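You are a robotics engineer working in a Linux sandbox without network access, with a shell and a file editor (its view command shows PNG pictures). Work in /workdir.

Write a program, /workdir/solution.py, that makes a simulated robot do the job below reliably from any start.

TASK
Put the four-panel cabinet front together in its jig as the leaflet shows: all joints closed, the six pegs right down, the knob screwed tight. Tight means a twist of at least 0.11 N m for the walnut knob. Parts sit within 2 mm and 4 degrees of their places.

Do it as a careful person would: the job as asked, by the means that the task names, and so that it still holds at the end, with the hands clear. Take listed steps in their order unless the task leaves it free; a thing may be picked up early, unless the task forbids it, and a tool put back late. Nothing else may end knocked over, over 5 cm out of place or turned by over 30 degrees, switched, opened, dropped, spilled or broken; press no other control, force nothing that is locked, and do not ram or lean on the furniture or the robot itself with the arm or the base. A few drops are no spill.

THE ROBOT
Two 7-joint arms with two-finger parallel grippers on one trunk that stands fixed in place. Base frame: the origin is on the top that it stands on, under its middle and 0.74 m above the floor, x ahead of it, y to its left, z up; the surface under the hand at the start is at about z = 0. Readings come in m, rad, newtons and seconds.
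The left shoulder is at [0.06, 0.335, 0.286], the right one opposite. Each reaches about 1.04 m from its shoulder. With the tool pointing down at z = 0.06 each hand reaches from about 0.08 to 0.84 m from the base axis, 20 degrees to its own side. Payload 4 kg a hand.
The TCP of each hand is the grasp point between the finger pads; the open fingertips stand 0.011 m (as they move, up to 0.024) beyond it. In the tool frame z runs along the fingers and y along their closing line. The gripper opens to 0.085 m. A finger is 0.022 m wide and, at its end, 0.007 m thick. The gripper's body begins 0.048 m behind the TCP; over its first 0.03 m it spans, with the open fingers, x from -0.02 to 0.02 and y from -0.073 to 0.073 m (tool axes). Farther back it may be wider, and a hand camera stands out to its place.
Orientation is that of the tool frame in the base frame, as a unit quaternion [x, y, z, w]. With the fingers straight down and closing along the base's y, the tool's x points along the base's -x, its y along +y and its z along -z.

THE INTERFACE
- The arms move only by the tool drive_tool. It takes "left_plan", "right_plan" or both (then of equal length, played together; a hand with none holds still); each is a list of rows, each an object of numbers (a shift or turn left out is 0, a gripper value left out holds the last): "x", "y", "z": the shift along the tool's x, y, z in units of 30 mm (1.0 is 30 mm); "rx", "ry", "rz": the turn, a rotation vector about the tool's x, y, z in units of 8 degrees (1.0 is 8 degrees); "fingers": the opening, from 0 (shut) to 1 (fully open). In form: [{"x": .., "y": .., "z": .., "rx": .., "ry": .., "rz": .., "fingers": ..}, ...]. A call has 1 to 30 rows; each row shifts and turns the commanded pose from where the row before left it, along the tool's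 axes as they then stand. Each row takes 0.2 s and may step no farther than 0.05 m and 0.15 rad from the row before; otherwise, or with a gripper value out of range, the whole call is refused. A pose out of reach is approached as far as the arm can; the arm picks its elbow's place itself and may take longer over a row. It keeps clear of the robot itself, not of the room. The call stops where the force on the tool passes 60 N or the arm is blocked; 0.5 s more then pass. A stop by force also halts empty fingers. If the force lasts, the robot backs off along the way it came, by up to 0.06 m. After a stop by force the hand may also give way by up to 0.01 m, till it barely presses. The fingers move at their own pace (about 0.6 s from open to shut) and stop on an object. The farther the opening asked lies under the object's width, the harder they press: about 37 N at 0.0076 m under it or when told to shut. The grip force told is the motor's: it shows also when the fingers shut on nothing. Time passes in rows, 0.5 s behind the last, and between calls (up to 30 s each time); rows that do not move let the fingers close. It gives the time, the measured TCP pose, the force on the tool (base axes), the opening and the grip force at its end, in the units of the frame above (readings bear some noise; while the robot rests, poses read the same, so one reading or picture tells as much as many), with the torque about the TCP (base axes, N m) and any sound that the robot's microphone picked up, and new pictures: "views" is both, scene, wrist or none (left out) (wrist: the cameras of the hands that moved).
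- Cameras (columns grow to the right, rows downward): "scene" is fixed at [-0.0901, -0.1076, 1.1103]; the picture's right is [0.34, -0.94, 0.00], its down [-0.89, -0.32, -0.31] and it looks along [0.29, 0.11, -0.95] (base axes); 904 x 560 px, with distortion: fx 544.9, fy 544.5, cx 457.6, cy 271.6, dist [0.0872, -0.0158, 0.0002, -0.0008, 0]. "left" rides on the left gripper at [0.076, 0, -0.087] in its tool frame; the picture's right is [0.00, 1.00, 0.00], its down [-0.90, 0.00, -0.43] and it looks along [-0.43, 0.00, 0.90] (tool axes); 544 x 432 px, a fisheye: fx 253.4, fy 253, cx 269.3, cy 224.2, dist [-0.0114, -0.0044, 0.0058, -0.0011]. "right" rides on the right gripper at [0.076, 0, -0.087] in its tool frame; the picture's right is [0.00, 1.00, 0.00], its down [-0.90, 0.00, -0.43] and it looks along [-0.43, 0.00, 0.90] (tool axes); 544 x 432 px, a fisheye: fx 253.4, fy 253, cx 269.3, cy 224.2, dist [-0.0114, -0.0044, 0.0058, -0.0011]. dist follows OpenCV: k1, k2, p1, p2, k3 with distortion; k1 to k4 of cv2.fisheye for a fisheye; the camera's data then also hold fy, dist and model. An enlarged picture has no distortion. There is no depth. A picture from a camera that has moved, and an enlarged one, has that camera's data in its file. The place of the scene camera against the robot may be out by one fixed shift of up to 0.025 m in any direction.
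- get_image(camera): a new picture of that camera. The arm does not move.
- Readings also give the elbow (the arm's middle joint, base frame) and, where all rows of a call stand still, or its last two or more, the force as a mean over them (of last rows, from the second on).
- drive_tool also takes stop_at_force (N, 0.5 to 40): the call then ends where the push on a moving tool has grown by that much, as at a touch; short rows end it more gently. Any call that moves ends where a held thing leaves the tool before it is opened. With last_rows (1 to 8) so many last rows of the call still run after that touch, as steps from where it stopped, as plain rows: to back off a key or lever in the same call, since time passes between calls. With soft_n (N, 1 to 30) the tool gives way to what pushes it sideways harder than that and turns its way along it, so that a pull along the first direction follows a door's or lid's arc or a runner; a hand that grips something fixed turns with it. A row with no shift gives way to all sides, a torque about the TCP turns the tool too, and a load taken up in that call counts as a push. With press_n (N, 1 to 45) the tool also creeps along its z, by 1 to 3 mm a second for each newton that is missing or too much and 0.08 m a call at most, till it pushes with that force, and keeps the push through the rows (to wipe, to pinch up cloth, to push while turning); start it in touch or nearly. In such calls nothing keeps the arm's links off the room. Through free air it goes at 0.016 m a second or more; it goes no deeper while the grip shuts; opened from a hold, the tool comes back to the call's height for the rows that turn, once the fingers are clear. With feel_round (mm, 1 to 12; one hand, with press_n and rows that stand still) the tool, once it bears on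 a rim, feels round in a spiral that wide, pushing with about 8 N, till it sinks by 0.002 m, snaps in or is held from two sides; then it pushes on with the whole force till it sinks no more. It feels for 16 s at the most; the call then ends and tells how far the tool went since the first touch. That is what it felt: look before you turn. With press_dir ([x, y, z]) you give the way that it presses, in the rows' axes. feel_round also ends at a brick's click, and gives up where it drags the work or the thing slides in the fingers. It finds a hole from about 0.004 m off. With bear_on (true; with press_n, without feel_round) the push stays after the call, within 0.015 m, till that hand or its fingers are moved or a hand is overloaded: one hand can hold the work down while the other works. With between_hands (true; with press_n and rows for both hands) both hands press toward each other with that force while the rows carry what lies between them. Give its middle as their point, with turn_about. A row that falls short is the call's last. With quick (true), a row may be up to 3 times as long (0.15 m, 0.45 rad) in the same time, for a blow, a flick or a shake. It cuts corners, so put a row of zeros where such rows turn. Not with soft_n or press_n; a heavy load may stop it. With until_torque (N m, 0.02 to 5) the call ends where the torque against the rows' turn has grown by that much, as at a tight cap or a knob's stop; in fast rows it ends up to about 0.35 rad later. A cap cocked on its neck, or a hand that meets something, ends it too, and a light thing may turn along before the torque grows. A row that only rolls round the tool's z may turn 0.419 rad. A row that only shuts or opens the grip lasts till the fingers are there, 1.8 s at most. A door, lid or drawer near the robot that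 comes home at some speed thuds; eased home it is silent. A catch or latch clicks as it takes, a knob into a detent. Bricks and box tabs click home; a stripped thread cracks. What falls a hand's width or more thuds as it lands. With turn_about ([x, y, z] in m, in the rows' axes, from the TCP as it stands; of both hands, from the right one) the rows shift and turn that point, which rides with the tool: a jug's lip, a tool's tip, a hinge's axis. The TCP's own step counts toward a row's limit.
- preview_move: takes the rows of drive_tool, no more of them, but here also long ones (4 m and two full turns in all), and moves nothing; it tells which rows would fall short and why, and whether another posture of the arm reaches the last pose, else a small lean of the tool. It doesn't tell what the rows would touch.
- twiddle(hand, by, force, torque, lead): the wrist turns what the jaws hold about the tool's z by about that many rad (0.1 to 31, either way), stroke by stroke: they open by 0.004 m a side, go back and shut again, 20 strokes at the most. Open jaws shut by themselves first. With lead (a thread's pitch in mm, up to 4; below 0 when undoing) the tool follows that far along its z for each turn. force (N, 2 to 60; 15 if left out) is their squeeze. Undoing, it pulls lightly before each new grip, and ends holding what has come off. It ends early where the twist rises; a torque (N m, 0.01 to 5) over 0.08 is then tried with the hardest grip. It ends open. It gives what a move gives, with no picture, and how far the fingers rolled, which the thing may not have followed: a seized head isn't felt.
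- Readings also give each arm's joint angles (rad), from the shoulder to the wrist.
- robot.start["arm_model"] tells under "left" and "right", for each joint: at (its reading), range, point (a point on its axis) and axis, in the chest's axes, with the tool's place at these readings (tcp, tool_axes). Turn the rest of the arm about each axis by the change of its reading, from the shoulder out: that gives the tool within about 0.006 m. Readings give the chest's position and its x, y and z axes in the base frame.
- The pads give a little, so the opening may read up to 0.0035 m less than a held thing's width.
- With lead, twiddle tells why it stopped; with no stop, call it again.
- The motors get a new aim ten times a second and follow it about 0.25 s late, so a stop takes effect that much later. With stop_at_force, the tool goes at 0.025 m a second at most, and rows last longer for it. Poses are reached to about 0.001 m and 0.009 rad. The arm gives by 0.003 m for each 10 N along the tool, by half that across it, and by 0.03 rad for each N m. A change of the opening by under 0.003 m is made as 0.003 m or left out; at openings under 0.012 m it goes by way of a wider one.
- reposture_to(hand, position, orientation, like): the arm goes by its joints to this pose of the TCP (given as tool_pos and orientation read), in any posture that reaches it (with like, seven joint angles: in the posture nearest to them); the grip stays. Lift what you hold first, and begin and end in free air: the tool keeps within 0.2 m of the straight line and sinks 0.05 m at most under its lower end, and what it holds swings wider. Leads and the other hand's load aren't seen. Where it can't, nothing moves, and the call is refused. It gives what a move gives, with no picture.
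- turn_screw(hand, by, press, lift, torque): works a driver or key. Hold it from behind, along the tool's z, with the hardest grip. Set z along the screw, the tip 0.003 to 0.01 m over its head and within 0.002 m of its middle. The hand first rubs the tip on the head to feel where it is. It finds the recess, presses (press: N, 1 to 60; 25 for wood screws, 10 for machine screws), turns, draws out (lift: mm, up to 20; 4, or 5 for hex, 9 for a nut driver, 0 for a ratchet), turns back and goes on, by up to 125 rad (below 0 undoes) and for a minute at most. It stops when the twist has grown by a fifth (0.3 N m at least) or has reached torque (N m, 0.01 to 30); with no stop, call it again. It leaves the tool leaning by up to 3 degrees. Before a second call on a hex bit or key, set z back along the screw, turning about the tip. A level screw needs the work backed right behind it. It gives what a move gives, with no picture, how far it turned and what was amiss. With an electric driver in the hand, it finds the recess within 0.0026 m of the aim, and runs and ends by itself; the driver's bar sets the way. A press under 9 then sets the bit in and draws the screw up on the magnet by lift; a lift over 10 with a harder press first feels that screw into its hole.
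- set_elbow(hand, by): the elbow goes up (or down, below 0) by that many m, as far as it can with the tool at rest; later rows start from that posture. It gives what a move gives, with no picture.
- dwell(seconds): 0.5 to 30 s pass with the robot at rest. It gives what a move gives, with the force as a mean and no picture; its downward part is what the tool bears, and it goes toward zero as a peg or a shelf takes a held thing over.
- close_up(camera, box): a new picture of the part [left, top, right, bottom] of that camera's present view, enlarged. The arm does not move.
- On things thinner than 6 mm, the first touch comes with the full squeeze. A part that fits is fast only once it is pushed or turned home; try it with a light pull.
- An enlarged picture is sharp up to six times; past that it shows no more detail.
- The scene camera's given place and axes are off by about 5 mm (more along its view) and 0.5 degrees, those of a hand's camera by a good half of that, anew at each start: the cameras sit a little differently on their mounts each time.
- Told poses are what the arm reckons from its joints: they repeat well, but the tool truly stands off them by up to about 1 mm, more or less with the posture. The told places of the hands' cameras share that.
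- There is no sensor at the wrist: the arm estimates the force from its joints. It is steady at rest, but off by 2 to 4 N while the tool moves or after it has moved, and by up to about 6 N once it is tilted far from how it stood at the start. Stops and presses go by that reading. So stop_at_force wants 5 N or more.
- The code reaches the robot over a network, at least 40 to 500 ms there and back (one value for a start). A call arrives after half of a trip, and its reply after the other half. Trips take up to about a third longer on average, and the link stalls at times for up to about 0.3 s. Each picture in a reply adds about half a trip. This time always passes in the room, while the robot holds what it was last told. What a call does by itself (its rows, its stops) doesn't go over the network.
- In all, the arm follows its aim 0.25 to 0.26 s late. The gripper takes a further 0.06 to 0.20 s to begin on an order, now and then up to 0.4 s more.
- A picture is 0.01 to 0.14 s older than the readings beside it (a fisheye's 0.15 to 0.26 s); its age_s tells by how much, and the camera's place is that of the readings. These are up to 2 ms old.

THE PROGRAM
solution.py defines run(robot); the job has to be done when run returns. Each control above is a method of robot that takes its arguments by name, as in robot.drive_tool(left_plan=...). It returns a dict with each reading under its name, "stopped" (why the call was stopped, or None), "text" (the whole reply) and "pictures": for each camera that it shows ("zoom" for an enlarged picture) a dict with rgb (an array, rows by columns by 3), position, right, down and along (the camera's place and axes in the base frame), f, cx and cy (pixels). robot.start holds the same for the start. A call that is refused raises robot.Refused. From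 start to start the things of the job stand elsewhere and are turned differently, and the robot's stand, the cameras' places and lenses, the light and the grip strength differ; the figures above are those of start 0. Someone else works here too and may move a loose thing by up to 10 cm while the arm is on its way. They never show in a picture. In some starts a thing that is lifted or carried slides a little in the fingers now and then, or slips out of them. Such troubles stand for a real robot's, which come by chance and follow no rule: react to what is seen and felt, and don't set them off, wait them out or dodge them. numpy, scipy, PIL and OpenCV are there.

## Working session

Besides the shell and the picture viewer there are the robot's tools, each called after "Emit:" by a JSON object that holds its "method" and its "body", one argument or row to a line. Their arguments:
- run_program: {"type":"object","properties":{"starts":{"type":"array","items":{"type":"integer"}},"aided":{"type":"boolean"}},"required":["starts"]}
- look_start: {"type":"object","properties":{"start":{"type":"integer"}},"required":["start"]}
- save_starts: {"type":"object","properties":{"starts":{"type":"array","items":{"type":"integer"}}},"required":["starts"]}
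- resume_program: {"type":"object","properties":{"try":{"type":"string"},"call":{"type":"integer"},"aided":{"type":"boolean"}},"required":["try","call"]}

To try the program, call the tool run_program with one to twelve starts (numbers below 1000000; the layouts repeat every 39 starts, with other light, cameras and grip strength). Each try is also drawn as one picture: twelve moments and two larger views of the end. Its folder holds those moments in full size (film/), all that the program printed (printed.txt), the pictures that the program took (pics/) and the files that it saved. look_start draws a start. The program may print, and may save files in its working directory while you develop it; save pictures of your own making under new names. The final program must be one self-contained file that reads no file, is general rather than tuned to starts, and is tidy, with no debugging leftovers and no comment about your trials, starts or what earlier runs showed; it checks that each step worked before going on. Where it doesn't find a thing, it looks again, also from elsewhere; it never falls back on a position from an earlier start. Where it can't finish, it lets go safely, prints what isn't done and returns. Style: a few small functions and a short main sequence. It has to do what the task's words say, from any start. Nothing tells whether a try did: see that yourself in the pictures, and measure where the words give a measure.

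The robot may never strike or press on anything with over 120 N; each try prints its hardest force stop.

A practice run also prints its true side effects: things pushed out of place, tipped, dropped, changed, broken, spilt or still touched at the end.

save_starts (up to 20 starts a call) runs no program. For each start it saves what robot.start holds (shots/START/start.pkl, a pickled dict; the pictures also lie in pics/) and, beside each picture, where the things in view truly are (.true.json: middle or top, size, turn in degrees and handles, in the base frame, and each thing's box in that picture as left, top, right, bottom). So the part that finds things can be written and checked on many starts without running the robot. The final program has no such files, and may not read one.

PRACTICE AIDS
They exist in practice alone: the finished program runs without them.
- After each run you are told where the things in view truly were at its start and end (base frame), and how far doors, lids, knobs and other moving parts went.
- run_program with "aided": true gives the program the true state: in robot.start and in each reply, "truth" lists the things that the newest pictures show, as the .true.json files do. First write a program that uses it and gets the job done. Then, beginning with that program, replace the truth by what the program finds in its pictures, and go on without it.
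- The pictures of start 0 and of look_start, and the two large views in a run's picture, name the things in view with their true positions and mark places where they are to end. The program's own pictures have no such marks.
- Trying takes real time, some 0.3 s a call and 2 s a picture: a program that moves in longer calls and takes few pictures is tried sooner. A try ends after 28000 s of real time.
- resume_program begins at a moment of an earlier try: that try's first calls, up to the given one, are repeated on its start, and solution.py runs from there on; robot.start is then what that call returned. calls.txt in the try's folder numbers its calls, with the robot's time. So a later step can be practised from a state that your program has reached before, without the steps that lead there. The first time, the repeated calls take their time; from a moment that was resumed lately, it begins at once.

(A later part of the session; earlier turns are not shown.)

View /workdir/tmp/ends_043.jpg

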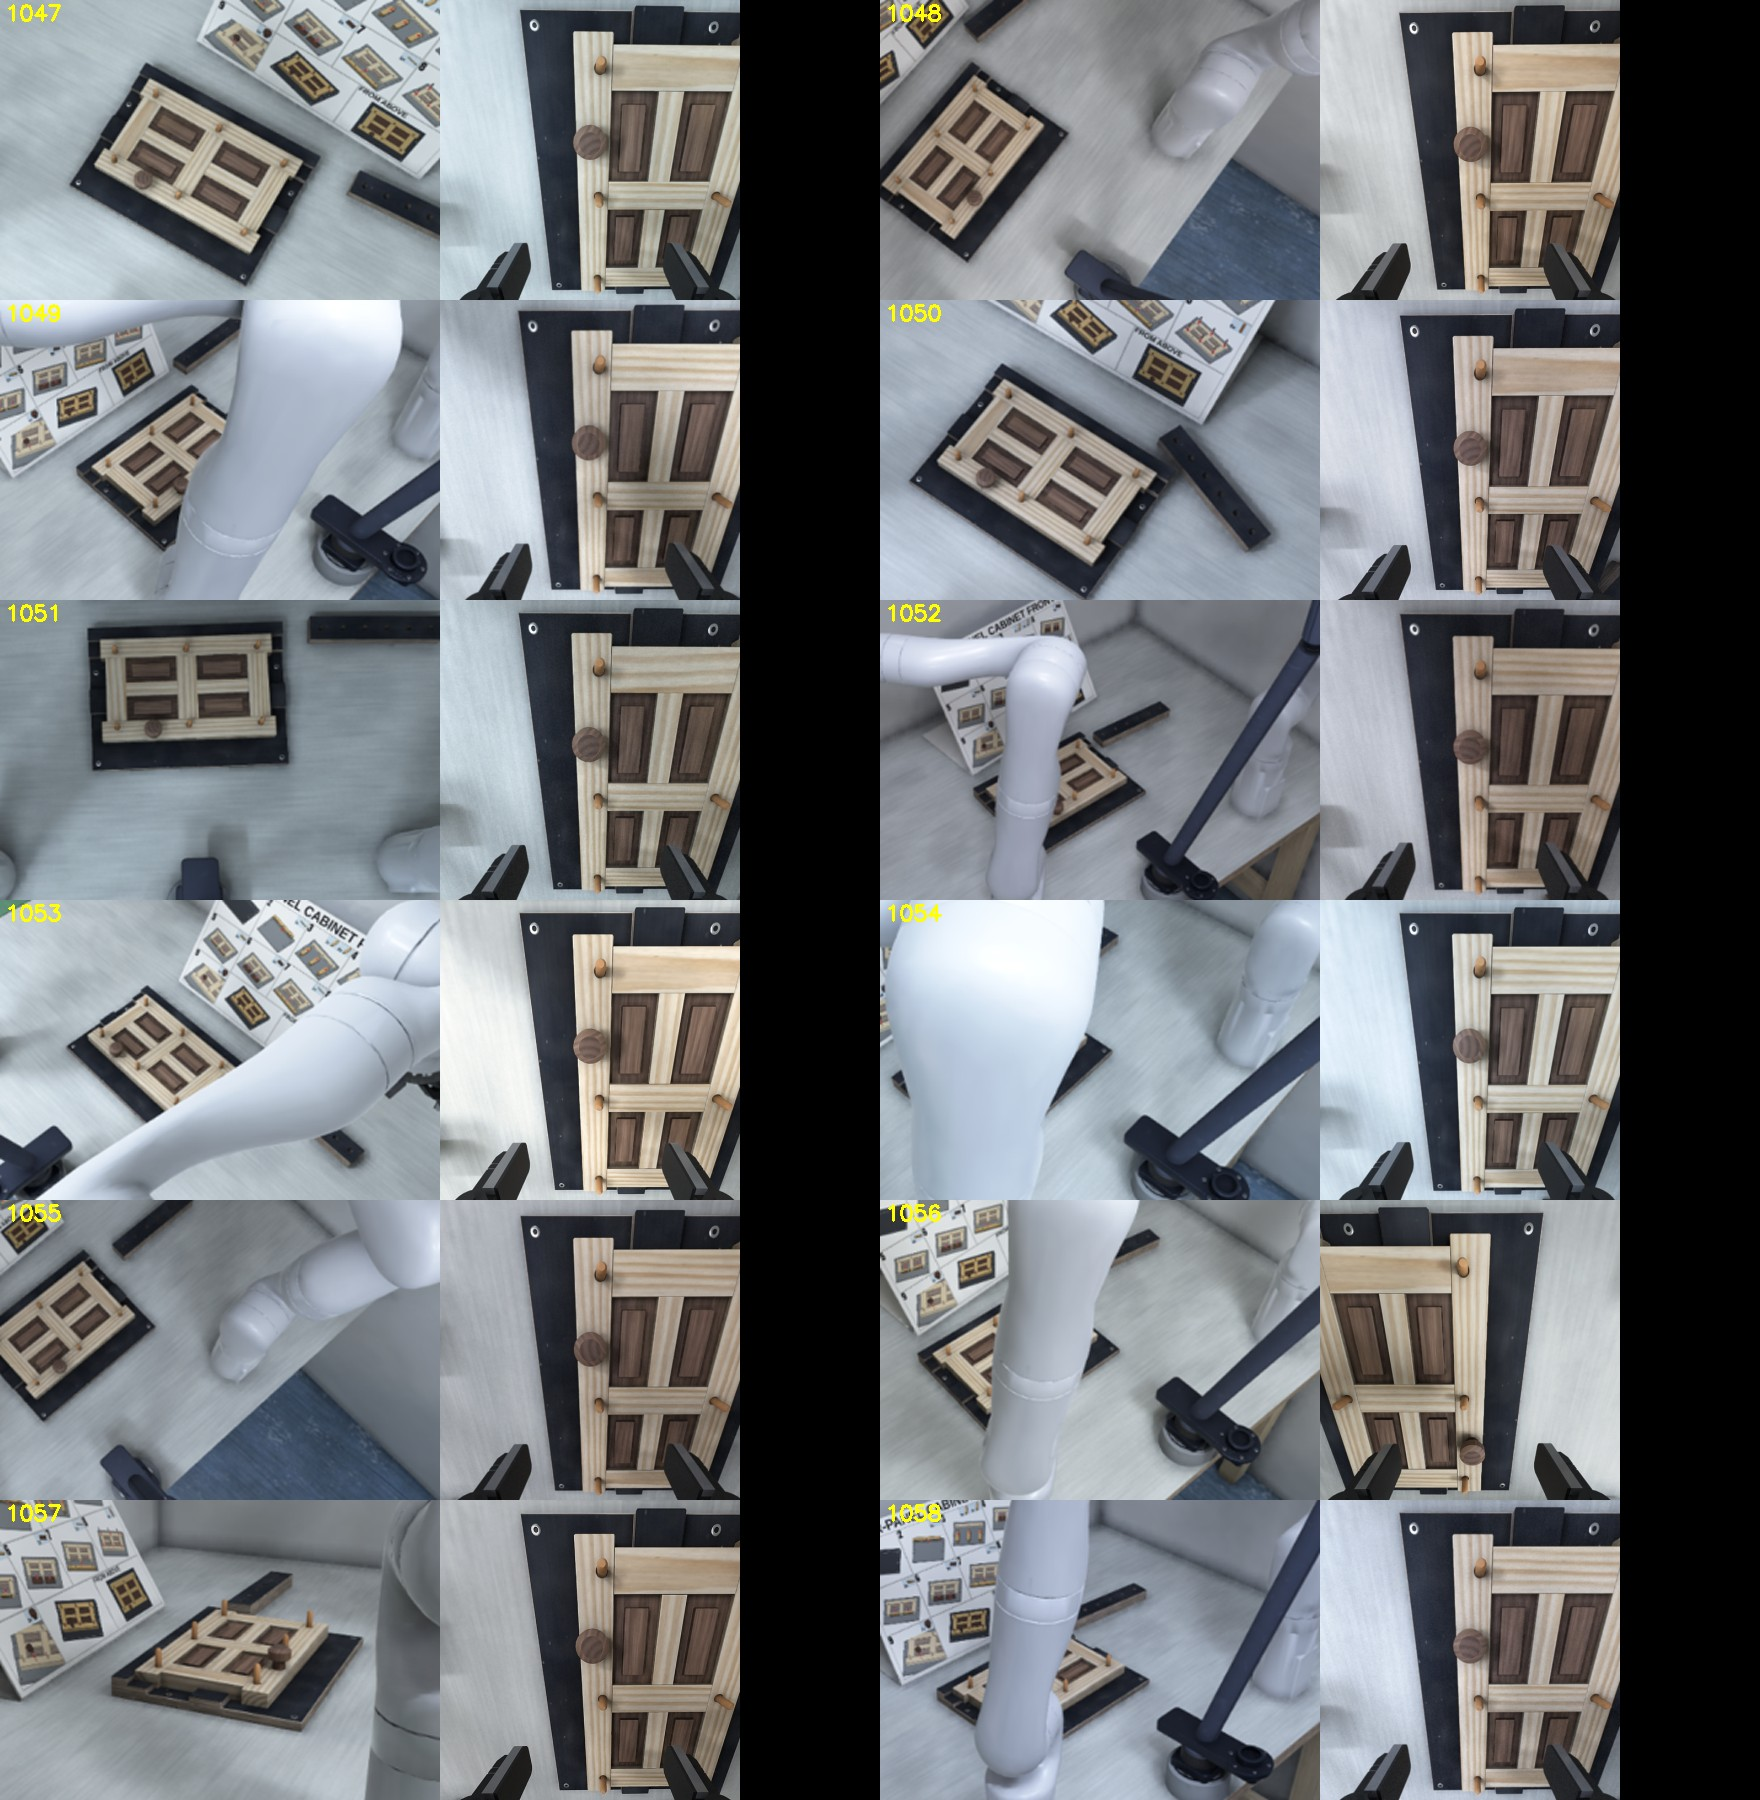

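View /workdir/runs/043_start1050/film.png

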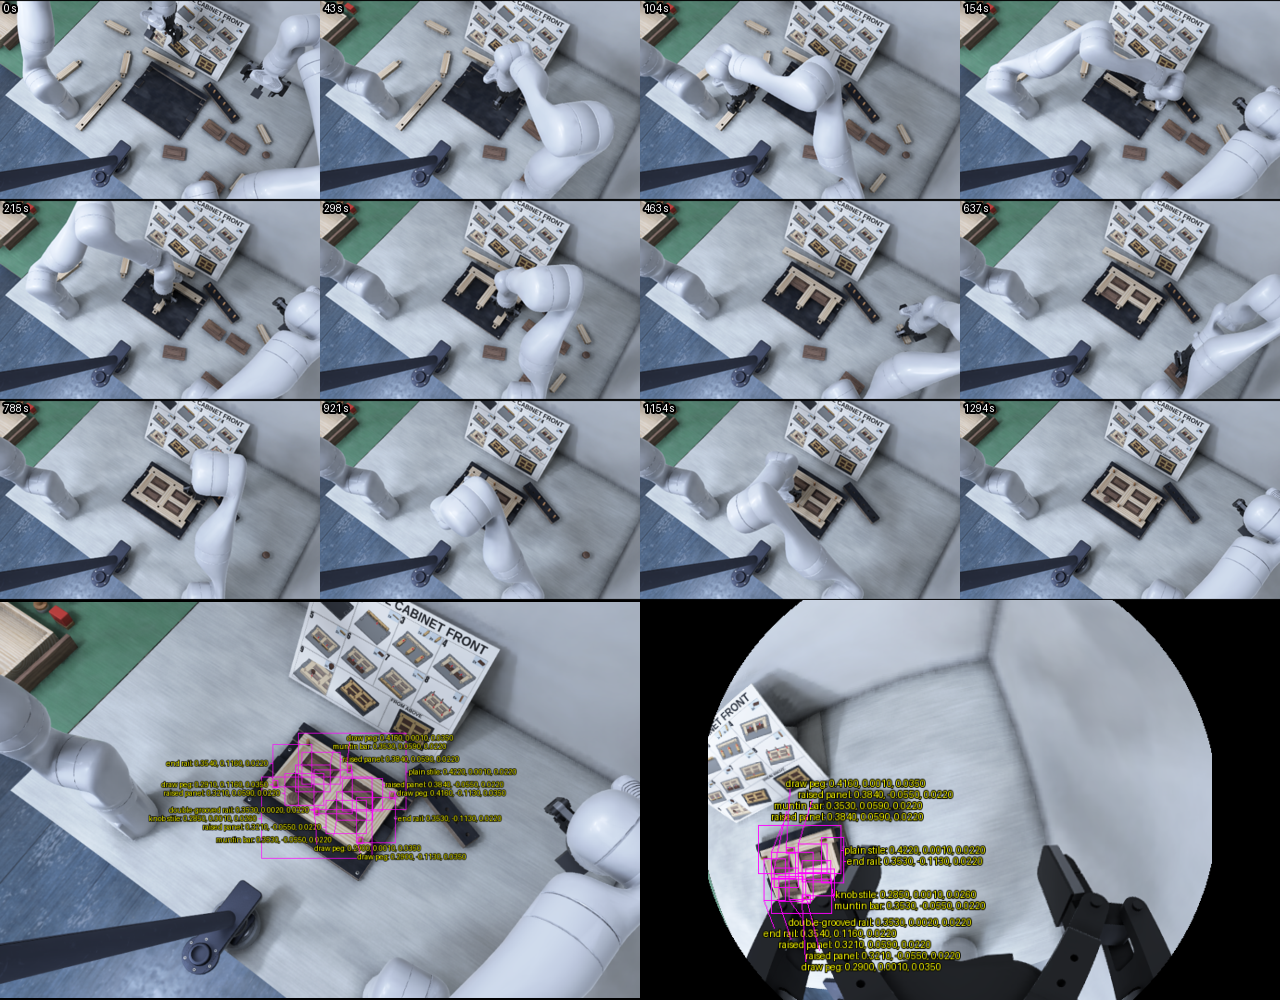

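```bash
cd /workdir && md5sum solution.py tmp/solution_043.py && wc -l solution.py && python3 -m py_compile solution.py && echo compiled && grep -nE "open\(|truth|\.save\(|imwrite|imread|pickle|np\.load|json" solution.py | head -20; echo ---; grep -nE "^(import|from) " solution.py; echo ---; ls runs | grep '^043' ; echo ---; sed -n '/^def run/,$p' solution.py
```

```text
9dfedd0f9fa379c8972a1212b1f686c0  solution.py
9dfedd0f9fa379c8972a1212b1f686c0  tmp/solution_043.py
1826 solution.py
compiled
---
7:import contextlib
8:import functools
9:import itertools
10:from dataclasses import dataclass, field
12:import cv2
13:import numpy as np
14:from numpy.linalg import inv, norm
15:from scipy.optimize import least_squares
16:from scipy.spatial.transform import Rotation
---
043_start1047
043_start1048
043_start1049
043_start1050
043_start1051
043_start1052
043_start1053
043_start1054
043_start1055
043_start1056
043_start1057
043_start1058
---
def run(robot):
    bench = Bench(robot, [Arm(robot, name) for name in ('left', 'right')])
    try:
        views = [View(bench, arm, robot.start['pictures'][arm.name]) for arm in bench.arms]
        bench.jig = find_jig(bench, views)
        bench.leaflet = find_leaflet(bench, views)
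        persist(bench, look_round)
        assemble(bench)
        print('The cabinet front is together.')
    except Trouble as trouble:
        left = [part.name or part.kind for part in bench.parts if not part.fitted and part.kind != 'rack']
        print(f'Not done, because {trouble}. Not fitted: {", ".join(left) or "nothing"}.')
```

```bash
cd /workdir && for d in runs/043_start*; do echo "== $d"; tail -n 14 $d/printed.txt; done
```

```text
== runs/043_start1047
The cabinet front is together.
== runs/043_start1048
the panel slipped out of the fingers; trying again
The cabinet front is together.
== runs/043_start1049
The cabinet front is together.
== runs/043_start1050
the end rail caught on its way in; trying again
the end rail caught on its way in; trying again
the panel had to be drawn clear; trying again
a peg did not go right down; trying again
the peg is not where it was thought to be; trying again
The cabinet front is together.
== runs/043_start1051
the end rail slipped out of the fingers; trying again
The cabinet front is together.
== runs/043_start1052
the muntin slipped out of the fingers; trying again
the muntin slipped out of the fingers; trying again
The cabinet front is together.
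== runs/043_start1053
the end rail was not between the fingers; trying again
The cabinet front is together.
== runs/043_start1054
the panel slipped out of the fingers; trying again
the panel slipped out of the fingers; trying again
The cabinet front is together.
== runs/043_start1055
the end rail slipped out of the fingers; trying again
The cabinet front is together.
== runs/043_start1056
The cabinet front is together.
== runs/043_start1057
the plain stile slipped out of the fingers; trying again
the plain stile slipped out of the fingers; trying again
The cabinet front is together.
== runs/043_start1058
The cabinet front is together.
```

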